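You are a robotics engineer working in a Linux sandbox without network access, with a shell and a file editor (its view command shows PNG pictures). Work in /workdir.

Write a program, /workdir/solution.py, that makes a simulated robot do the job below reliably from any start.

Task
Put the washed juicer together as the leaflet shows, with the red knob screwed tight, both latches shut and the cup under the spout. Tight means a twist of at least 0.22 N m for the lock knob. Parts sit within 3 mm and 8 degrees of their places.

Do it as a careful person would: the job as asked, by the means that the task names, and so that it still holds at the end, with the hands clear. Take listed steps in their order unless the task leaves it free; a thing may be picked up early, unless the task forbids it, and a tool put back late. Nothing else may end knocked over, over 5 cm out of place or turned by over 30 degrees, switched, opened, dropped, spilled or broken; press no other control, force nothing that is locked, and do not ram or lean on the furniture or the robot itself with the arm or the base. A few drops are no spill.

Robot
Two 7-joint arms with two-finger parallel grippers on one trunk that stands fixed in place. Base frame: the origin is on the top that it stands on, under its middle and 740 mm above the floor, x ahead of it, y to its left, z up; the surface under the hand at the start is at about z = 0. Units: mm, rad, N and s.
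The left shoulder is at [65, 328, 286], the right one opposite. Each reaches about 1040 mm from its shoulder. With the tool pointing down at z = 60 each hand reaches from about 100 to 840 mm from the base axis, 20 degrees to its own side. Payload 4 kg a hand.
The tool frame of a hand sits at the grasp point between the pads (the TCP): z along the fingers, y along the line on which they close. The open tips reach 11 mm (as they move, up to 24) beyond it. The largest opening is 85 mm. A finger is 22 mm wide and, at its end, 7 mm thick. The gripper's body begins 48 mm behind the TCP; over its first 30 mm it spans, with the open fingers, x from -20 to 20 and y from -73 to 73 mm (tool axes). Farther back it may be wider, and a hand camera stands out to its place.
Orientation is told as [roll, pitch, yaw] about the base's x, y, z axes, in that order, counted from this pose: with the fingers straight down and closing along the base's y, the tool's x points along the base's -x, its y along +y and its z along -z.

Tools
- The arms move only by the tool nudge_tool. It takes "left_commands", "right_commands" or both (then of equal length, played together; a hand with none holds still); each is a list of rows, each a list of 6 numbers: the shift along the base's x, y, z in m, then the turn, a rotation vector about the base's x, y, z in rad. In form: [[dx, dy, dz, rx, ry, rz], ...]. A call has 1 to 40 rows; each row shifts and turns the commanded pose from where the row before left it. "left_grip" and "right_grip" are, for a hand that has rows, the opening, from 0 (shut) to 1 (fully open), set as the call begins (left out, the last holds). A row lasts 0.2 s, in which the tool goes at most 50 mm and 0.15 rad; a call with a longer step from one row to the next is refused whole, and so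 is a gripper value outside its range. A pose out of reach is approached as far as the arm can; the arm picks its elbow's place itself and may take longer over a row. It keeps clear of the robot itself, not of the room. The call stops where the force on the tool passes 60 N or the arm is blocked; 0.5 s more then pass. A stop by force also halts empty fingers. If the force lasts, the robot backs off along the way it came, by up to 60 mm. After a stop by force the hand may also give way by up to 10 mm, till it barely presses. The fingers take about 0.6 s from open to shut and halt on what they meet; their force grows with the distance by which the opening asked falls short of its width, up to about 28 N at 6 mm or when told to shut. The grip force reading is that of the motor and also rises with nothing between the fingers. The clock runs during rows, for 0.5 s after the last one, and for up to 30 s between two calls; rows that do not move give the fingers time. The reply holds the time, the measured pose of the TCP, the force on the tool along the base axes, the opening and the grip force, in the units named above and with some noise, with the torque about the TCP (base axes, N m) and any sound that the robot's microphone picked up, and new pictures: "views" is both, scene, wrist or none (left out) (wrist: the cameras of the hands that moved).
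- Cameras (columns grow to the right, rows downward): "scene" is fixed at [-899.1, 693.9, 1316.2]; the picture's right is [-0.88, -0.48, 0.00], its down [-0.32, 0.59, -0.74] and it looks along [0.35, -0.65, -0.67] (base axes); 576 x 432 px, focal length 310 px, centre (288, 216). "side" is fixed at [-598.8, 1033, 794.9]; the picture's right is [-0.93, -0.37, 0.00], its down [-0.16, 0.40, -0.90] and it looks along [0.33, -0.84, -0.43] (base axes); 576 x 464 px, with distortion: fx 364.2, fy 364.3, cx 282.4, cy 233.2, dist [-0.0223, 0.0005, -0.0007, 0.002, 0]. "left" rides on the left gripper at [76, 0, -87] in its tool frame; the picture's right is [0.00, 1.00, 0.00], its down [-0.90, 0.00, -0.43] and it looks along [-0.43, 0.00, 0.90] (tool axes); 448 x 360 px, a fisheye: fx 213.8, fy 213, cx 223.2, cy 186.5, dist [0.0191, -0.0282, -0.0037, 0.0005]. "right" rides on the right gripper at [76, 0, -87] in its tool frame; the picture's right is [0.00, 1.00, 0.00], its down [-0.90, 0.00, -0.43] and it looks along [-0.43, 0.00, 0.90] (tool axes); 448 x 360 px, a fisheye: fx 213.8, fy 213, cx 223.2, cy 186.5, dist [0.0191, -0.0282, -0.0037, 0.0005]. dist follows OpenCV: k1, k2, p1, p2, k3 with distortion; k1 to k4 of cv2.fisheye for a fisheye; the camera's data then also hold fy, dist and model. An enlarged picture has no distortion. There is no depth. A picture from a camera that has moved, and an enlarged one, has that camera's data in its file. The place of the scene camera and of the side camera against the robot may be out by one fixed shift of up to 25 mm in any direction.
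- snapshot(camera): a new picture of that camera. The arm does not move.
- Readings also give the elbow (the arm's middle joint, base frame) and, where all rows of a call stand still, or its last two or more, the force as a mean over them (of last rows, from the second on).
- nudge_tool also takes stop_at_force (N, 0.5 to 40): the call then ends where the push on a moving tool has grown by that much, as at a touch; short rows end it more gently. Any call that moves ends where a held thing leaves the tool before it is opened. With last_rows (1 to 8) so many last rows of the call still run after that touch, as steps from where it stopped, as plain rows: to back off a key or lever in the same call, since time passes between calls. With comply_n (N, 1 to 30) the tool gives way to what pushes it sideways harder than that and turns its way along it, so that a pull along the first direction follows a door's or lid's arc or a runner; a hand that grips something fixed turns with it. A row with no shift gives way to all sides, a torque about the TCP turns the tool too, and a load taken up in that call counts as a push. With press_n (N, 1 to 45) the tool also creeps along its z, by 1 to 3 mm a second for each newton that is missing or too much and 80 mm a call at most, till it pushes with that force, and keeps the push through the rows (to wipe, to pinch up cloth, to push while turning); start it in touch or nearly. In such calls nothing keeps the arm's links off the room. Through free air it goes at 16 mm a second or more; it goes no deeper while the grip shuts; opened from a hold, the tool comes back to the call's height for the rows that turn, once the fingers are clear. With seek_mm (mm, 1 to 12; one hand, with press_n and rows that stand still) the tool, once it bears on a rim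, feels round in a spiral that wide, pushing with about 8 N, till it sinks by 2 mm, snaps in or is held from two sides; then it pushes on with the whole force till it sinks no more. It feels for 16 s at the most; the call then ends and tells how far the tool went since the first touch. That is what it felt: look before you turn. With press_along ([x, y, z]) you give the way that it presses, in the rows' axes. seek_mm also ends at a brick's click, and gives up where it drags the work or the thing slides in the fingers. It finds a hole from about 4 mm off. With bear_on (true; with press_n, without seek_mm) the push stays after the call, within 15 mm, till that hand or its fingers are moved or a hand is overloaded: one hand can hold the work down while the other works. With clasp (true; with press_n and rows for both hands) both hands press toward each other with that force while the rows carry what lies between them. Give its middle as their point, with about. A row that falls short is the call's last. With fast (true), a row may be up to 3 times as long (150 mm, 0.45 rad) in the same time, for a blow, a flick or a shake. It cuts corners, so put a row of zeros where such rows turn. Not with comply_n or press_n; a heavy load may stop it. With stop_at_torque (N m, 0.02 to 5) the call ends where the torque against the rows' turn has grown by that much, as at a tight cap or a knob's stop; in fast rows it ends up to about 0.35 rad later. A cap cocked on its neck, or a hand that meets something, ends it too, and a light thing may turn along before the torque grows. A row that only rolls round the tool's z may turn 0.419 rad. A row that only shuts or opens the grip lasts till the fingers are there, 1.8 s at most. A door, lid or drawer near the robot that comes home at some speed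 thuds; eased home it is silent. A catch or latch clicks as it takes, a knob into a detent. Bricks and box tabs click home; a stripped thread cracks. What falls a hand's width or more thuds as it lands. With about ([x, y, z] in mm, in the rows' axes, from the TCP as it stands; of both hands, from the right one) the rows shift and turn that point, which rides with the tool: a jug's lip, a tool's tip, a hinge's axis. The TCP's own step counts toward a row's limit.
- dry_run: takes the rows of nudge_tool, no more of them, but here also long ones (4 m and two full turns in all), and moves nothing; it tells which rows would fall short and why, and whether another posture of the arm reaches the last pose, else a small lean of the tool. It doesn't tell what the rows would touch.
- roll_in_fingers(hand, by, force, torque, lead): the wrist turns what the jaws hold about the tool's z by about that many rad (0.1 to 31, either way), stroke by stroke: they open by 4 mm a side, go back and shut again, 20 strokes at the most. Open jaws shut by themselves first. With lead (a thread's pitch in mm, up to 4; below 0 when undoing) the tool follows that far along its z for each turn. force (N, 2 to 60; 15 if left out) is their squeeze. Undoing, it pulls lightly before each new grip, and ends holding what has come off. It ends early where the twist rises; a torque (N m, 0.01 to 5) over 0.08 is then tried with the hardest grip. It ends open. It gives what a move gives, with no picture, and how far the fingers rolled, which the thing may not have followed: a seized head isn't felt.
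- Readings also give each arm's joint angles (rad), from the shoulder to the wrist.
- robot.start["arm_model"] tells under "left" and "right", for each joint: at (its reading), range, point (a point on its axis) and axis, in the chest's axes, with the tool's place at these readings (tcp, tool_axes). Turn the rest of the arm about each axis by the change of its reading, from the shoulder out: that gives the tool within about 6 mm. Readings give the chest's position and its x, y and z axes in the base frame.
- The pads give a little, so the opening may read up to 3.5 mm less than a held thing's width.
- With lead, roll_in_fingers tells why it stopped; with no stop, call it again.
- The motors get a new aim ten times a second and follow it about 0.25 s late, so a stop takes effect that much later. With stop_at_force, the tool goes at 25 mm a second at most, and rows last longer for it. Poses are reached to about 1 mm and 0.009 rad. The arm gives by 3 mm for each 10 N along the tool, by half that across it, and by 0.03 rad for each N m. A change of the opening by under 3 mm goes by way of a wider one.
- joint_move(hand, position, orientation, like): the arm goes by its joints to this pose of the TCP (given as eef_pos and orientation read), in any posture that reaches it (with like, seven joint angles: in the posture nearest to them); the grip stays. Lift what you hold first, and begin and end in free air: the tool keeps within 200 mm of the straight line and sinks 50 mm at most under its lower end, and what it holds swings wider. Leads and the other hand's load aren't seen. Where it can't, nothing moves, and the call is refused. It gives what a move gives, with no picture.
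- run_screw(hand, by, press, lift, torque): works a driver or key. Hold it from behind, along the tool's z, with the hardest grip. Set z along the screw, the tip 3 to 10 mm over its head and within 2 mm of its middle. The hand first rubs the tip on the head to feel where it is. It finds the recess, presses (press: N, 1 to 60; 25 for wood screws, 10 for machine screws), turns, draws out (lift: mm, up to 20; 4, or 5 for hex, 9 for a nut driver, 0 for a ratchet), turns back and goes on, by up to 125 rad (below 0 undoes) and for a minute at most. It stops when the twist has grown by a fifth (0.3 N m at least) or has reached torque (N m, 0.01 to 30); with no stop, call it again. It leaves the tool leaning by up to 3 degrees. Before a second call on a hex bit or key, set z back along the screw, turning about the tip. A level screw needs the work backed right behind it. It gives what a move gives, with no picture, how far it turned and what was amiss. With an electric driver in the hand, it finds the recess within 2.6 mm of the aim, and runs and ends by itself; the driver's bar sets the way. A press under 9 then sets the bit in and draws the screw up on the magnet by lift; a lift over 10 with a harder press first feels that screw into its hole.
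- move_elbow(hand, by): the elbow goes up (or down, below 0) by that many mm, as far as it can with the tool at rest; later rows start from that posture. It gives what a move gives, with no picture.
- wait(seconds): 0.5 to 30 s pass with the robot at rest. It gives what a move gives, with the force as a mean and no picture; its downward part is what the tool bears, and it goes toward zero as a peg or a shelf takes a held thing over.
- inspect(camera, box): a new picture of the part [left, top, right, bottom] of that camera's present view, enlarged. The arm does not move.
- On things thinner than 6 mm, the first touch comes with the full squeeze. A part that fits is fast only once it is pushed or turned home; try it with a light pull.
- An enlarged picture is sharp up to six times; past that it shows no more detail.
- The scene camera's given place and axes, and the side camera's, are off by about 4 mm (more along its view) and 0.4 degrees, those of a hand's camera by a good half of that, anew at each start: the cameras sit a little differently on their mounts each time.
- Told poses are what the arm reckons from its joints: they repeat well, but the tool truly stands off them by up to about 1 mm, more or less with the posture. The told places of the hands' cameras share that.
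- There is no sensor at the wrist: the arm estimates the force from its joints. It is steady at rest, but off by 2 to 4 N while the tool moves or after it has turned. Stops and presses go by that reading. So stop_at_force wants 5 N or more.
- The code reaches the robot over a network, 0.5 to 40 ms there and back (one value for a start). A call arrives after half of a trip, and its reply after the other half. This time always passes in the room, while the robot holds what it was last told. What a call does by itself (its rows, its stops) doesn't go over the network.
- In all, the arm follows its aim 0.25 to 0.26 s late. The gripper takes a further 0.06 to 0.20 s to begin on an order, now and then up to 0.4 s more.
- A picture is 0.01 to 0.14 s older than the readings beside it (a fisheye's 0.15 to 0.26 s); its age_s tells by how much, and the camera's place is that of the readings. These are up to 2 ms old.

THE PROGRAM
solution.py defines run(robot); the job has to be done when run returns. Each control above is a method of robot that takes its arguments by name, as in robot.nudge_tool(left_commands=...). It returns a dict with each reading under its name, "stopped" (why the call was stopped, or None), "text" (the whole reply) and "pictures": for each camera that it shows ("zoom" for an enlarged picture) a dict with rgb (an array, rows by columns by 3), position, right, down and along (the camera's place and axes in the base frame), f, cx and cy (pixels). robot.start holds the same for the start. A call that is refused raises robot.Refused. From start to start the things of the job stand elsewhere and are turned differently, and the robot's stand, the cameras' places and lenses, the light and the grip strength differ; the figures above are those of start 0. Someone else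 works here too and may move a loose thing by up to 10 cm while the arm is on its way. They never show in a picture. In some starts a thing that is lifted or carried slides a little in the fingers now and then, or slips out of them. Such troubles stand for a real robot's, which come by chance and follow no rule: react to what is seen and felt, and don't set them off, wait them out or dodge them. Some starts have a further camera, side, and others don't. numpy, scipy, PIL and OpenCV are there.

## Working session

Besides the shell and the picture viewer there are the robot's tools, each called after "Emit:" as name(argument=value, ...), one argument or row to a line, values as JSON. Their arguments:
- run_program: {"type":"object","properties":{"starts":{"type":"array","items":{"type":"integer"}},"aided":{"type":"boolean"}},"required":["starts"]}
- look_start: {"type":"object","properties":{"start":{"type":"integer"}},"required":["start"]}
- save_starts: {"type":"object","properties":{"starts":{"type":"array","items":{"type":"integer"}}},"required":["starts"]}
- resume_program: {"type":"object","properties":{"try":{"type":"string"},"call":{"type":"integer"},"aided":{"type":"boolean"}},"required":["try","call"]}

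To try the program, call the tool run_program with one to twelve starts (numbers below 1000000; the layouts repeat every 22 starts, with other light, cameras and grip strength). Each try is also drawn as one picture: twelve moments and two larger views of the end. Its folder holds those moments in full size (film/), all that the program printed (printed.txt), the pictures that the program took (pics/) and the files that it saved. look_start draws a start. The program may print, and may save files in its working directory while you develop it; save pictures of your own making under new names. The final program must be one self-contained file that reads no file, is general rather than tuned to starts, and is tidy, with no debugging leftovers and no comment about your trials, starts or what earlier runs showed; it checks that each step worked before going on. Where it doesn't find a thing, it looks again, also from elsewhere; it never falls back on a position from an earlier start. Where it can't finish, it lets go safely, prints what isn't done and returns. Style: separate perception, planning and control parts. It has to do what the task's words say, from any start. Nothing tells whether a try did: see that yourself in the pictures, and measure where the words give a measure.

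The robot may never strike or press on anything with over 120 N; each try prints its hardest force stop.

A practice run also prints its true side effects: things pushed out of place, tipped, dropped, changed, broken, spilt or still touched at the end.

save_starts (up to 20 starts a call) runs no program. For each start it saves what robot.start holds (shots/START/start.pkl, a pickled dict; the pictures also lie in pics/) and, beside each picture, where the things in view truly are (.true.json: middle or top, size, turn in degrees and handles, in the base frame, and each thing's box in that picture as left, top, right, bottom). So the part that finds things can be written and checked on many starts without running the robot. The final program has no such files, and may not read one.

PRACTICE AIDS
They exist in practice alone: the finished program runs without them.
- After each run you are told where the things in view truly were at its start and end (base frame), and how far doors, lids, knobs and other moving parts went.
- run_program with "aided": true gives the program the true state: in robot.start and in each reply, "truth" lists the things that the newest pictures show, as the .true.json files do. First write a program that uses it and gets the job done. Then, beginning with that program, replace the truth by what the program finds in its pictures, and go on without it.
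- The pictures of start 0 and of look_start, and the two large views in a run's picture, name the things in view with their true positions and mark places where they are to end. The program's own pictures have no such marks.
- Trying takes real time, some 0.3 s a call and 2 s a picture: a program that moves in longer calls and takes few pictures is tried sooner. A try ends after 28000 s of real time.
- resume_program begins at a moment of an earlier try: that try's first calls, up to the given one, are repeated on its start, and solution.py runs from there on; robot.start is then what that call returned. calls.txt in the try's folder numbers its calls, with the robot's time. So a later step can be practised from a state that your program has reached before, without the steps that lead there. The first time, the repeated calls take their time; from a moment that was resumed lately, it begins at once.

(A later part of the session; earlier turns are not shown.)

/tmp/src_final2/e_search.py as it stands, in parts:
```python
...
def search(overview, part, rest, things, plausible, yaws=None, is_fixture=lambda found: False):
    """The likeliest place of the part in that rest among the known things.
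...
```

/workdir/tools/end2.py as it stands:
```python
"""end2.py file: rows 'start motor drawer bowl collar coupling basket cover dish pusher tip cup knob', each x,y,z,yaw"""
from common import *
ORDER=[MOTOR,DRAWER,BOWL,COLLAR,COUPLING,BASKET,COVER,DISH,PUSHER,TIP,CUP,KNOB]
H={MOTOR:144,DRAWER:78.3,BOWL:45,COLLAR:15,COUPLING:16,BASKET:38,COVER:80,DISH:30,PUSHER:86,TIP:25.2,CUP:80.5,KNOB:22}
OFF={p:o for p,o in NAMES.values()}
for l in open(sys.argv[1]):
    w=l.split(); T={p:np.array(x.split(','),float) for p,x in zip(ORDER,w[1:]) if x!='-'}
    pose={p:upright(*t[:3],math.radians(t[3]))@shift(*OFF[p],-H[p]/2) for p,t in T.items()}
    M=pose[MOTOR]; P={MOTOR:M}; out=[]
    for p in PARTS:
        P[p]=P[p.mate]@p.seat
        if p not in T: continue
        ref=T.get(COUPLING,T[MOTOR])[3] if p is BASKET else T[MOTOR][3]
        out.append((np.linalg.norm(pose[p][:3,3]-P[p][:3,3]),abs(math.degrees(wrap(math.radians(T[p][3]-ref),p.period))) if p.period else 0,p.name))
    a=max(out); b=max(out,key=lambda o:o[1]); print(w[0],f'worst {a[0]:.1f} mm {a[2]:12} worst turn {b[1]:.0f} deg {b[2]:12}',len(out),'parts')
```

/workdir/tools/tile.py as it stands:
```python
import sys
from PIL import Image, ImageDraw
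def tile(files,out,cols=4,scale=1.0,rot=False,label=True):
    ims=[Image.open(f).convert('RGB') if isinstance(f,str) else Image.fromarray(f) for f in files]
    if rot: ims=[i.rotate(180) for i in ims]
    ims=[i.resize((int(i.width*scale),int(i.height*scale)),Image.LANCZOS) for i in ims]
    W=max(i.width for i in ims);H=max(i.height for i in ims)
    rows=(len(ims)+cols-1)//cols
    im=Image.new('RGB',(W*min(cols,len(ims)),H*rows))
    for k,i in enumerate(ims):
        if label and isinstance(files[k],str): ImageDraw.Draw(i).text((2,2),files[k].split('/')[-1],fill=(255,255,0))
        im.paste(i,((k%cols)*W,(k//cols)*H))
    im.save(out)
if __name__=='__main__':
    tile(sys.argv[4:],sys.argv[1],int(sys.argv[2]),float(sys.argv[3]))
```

```bash
cd /workdir/tools; cat > /tmp/e039.txt <<'EOF'
182 365,-400,72,-91 277,-369,49,-92 362,-390,118,-91 402,-374,106,65 403,-373,122,149 403,-374,137,29 362,-372,174,-91 403,-373,213,99 402,-374,205,-76 400,-474,114,-92 399,-481,48,-39 402,-373,141,13
183 413,-193,72,177 445,-105,49,177 423,-190,118,177 439,-231,106,-156 439,-231,122,-123 439,-231,137,-63 441,-191,174,178 440,-231,213,-60 440,-231,205,-48 338,-226,114,177 332,-226,48,-121 439,-231,141,94
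184 375,-307,72,-92 287,-276,49,-92 371,-297,118,-92 412,-280,106,172 413,-281,122,-92 413,-281,137,147 372,-279,174,-92 412,-279,213,148 412,-281,205,51 408,-381,114,-93 409,-389,48,-7 412,-281,141,-155
185 315,-179,72,-93 228,-147,49,-93 312,-169,118,-92 354,-152,106,138 353,-152,122,-153 353,-152,137,147 313,-151,174,-92 354,-152,213,153 354,-151,205,-17 349,-253,114,-92 349,-259,48,-140 353,-153,141,152
186 344,-202,72,-91 256,-171,49,-91 341,-192,118,-90 382,-174,106,134 381,-175,122,-31 381,-175,137,-31 341,-174,174,-90 382,-173,213,-22 380,-174,205,82 381,-275,114,-90 380,-282,48,-71 381,-174,141,44
187 399,-205,72,-10 357,-288,49,-10 389,-207,118,-10 378,-164,106,18 379,-164,122,-10 379,-164,137,-70 371,-204,174,-10 379,-164,213,-115 379,-166,205,-122 478,-183,114,-10 484,-183,48,145 379,-165,141,-162
188 392,-243,72,179 424,-129,49,174 402,-240,118,179 419,-281,106,153 419,-280,122,-61 420,-280,137,59 420,-240,174,179 420,-280,213,134 420,-280,205,-66 319,-279,114,179 313,-278,48,-76 419,-280,141,-143
191 324,-334,72,-97 239,-295,49,-97 321,-323,118,-97 363,-311,106,-47 363,-311,122,-37 364,-312,137,23 324,-306,174,-97 364,-310,213,-124 364,-311,205,-103 351,-411,114,-97 350,-417,48,18 363,-311,141,-124
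192 375,-419,72,-95 289,-383,49,-95 373,-409,118,-95 414,-395,106,-28 414,-395,122,145 414,-395,137,22 374,-391,174,-95 414,-395,213,-128 414,-394,205,-131 406,-495,114,-95 405,-501,48,109 414,-395,141,63
197 395,-686,72,-98 311,-645,49,-98 393,-675,118,-98 434,-663,106,-88 435,-663,122,142 434,-663,137,23 395,-658,174,-97 435,-664,213,37 435,-664,205,18 421,-763,114,-98 420,-769,48,-125 435,-663,141,-130
219 395,-686,72,-98 311,-645,49,-98 393,-675,118,-98 435,-663,106,-89 435,-663,122,142 436,-663,137,22 395,-658,174,-98 435,-664,213,38 434,-663,205,18 421,-763,114,-98 422,-769,48,-125 435,-663,141,-131
EOF
timeout 40 python3 end2.py /tmp/e039.txt; timeout 40 python3 - <<'EOF'
from tile import tile
import glob,re,json,numpy as np
def zs(s): return sorted(glob.glob(f'/workdir/runs/039_start{s}/pics/*_zoom.png'),key=lambda f:int(re.search(r'(\d+)_zoom',f).group(1)))
tile([zs(s)[-1] for s in (182,183,184,185,186,187,188,191,192,197,219)],'/workdir/view/a.png',4,0.55)
z=zs(188); tile(z[20:44],'/workdir/view/b.png',6,0.5)
z=zs(196); tile(z[-18:],'/workdir/view/c.png',6,0.5)
EOF
```

```text
182 worst 1.8 mm cup          worst turn 1 deg pulp drawer  11 parts
183 worst 1.2 mm spout tip    worst turn 1 deg cover        11 parts
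184 worst 1.8 mm cup          worst turn 1 deg spout tip    11 parts
185 worst 2.2 mm pusher       worst turn 1 deg bowl         11 parts
186 worst 2.2 mm spout tip    worst turn 1 deg bowl         11 parts
187 worst 2.2 mm pusher       worst turn 0 deg pulp drawer  11 parts
188 worst 25.5 mm pulp drawer  worst turn 5 deg pulp drawer  11 parts
191 worst 1.4 mm basket       worst turn 0 deg coupling     11 parts
192 worst 1.5 mm spout tip    worst turn 3 deg basket       11 parts
197 worst 1.2 mm seal collar  worst turn 1 deg cover        11 parts
219 worst 1.9 mm cup          worst turn 0 deg coupling     11 parts
```

View /workdir/view/a.png

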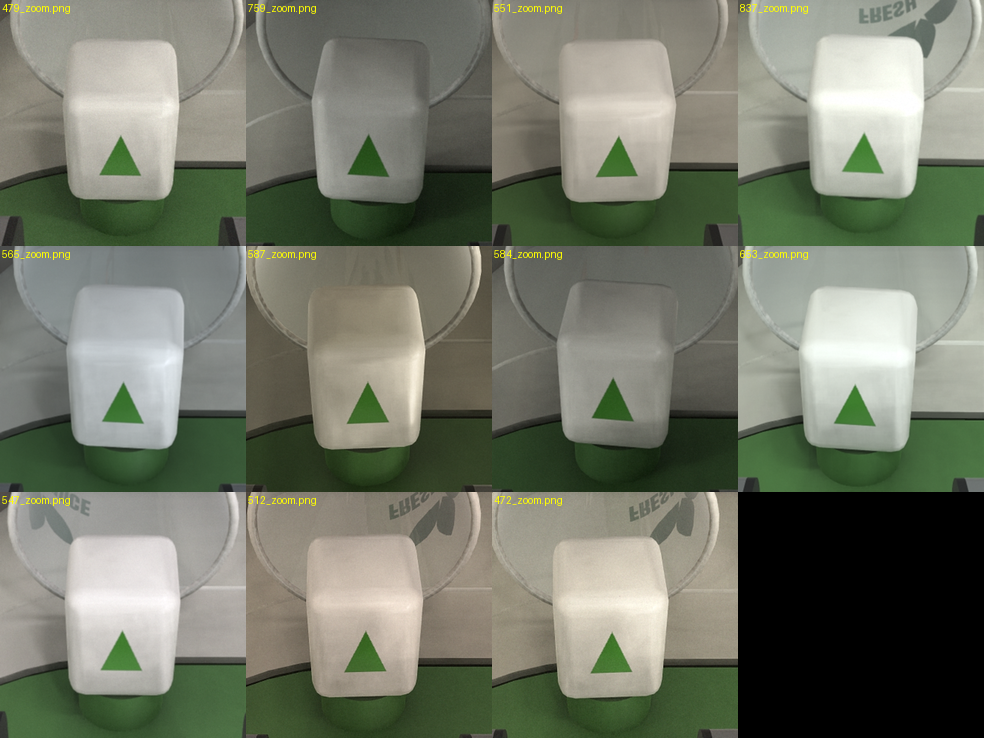

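View /workdir/view/b.png

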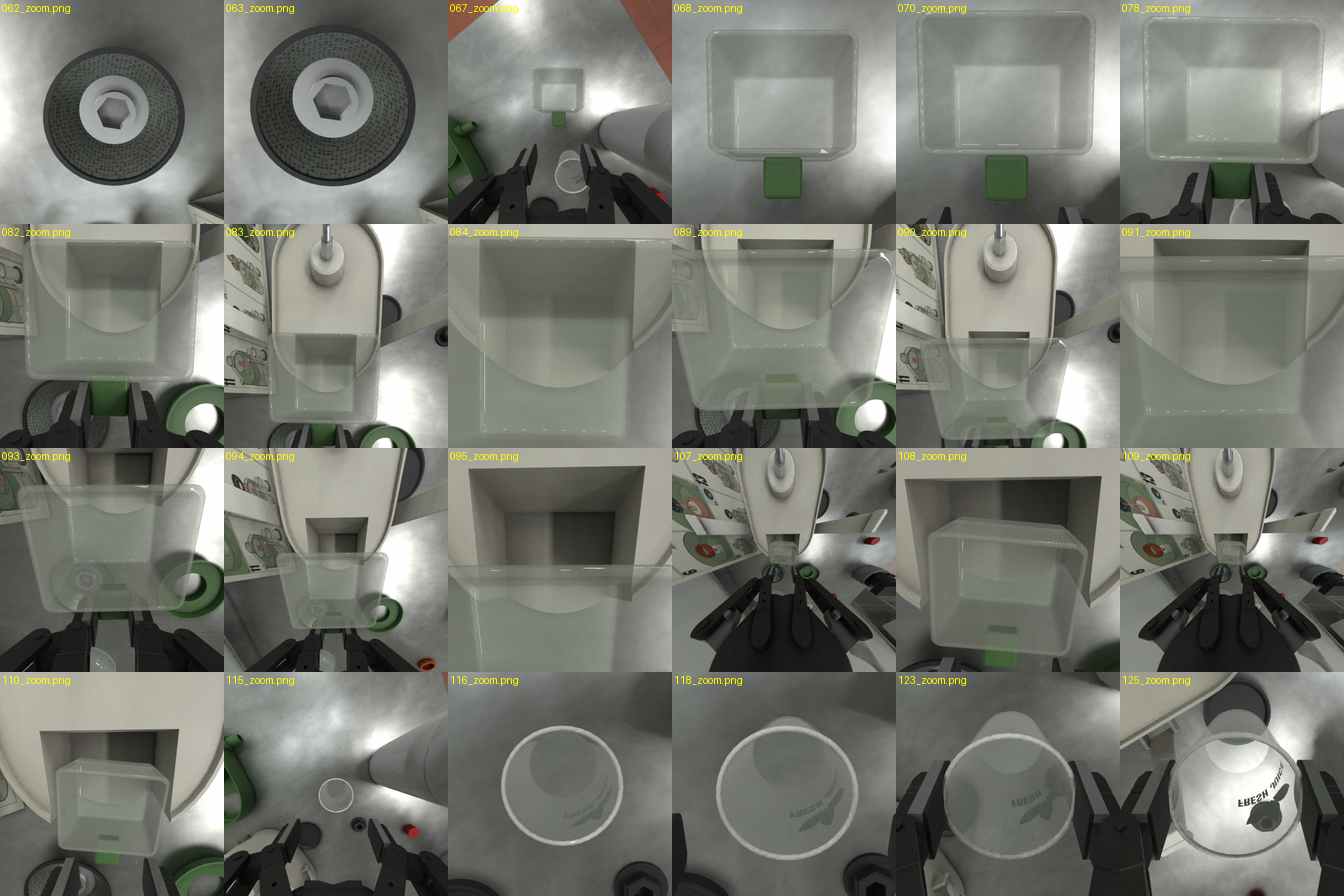

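View /workdir/view/c.png

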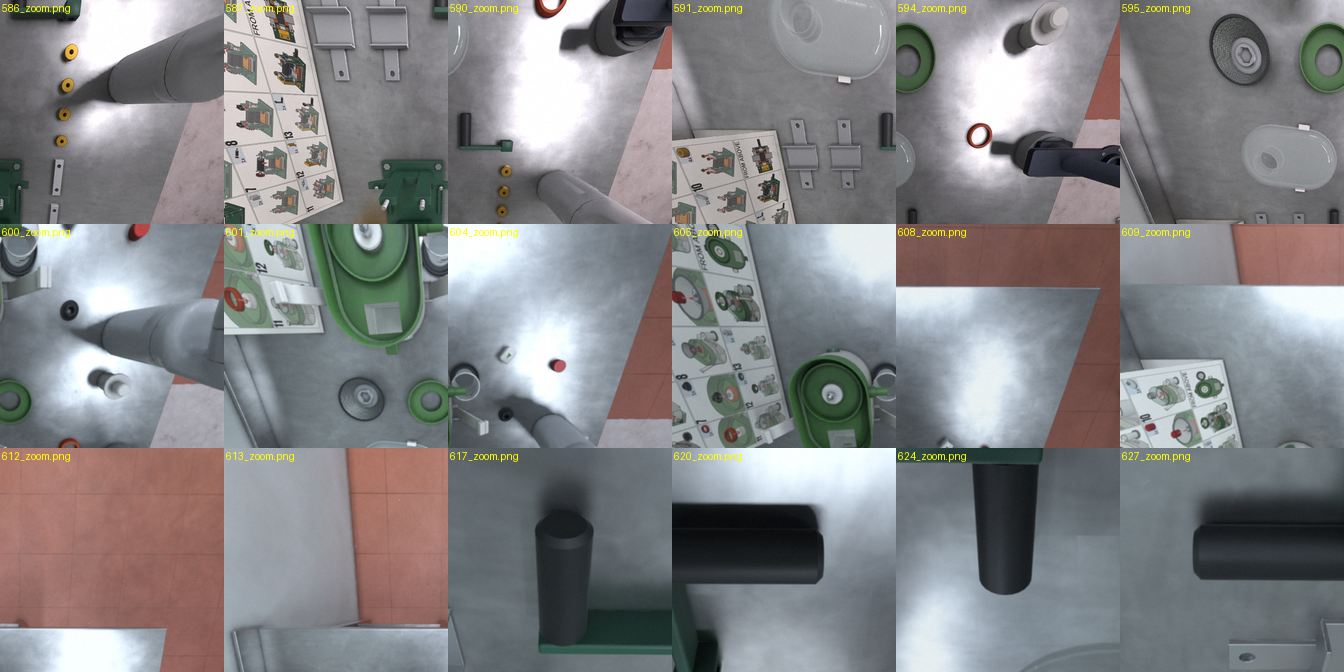

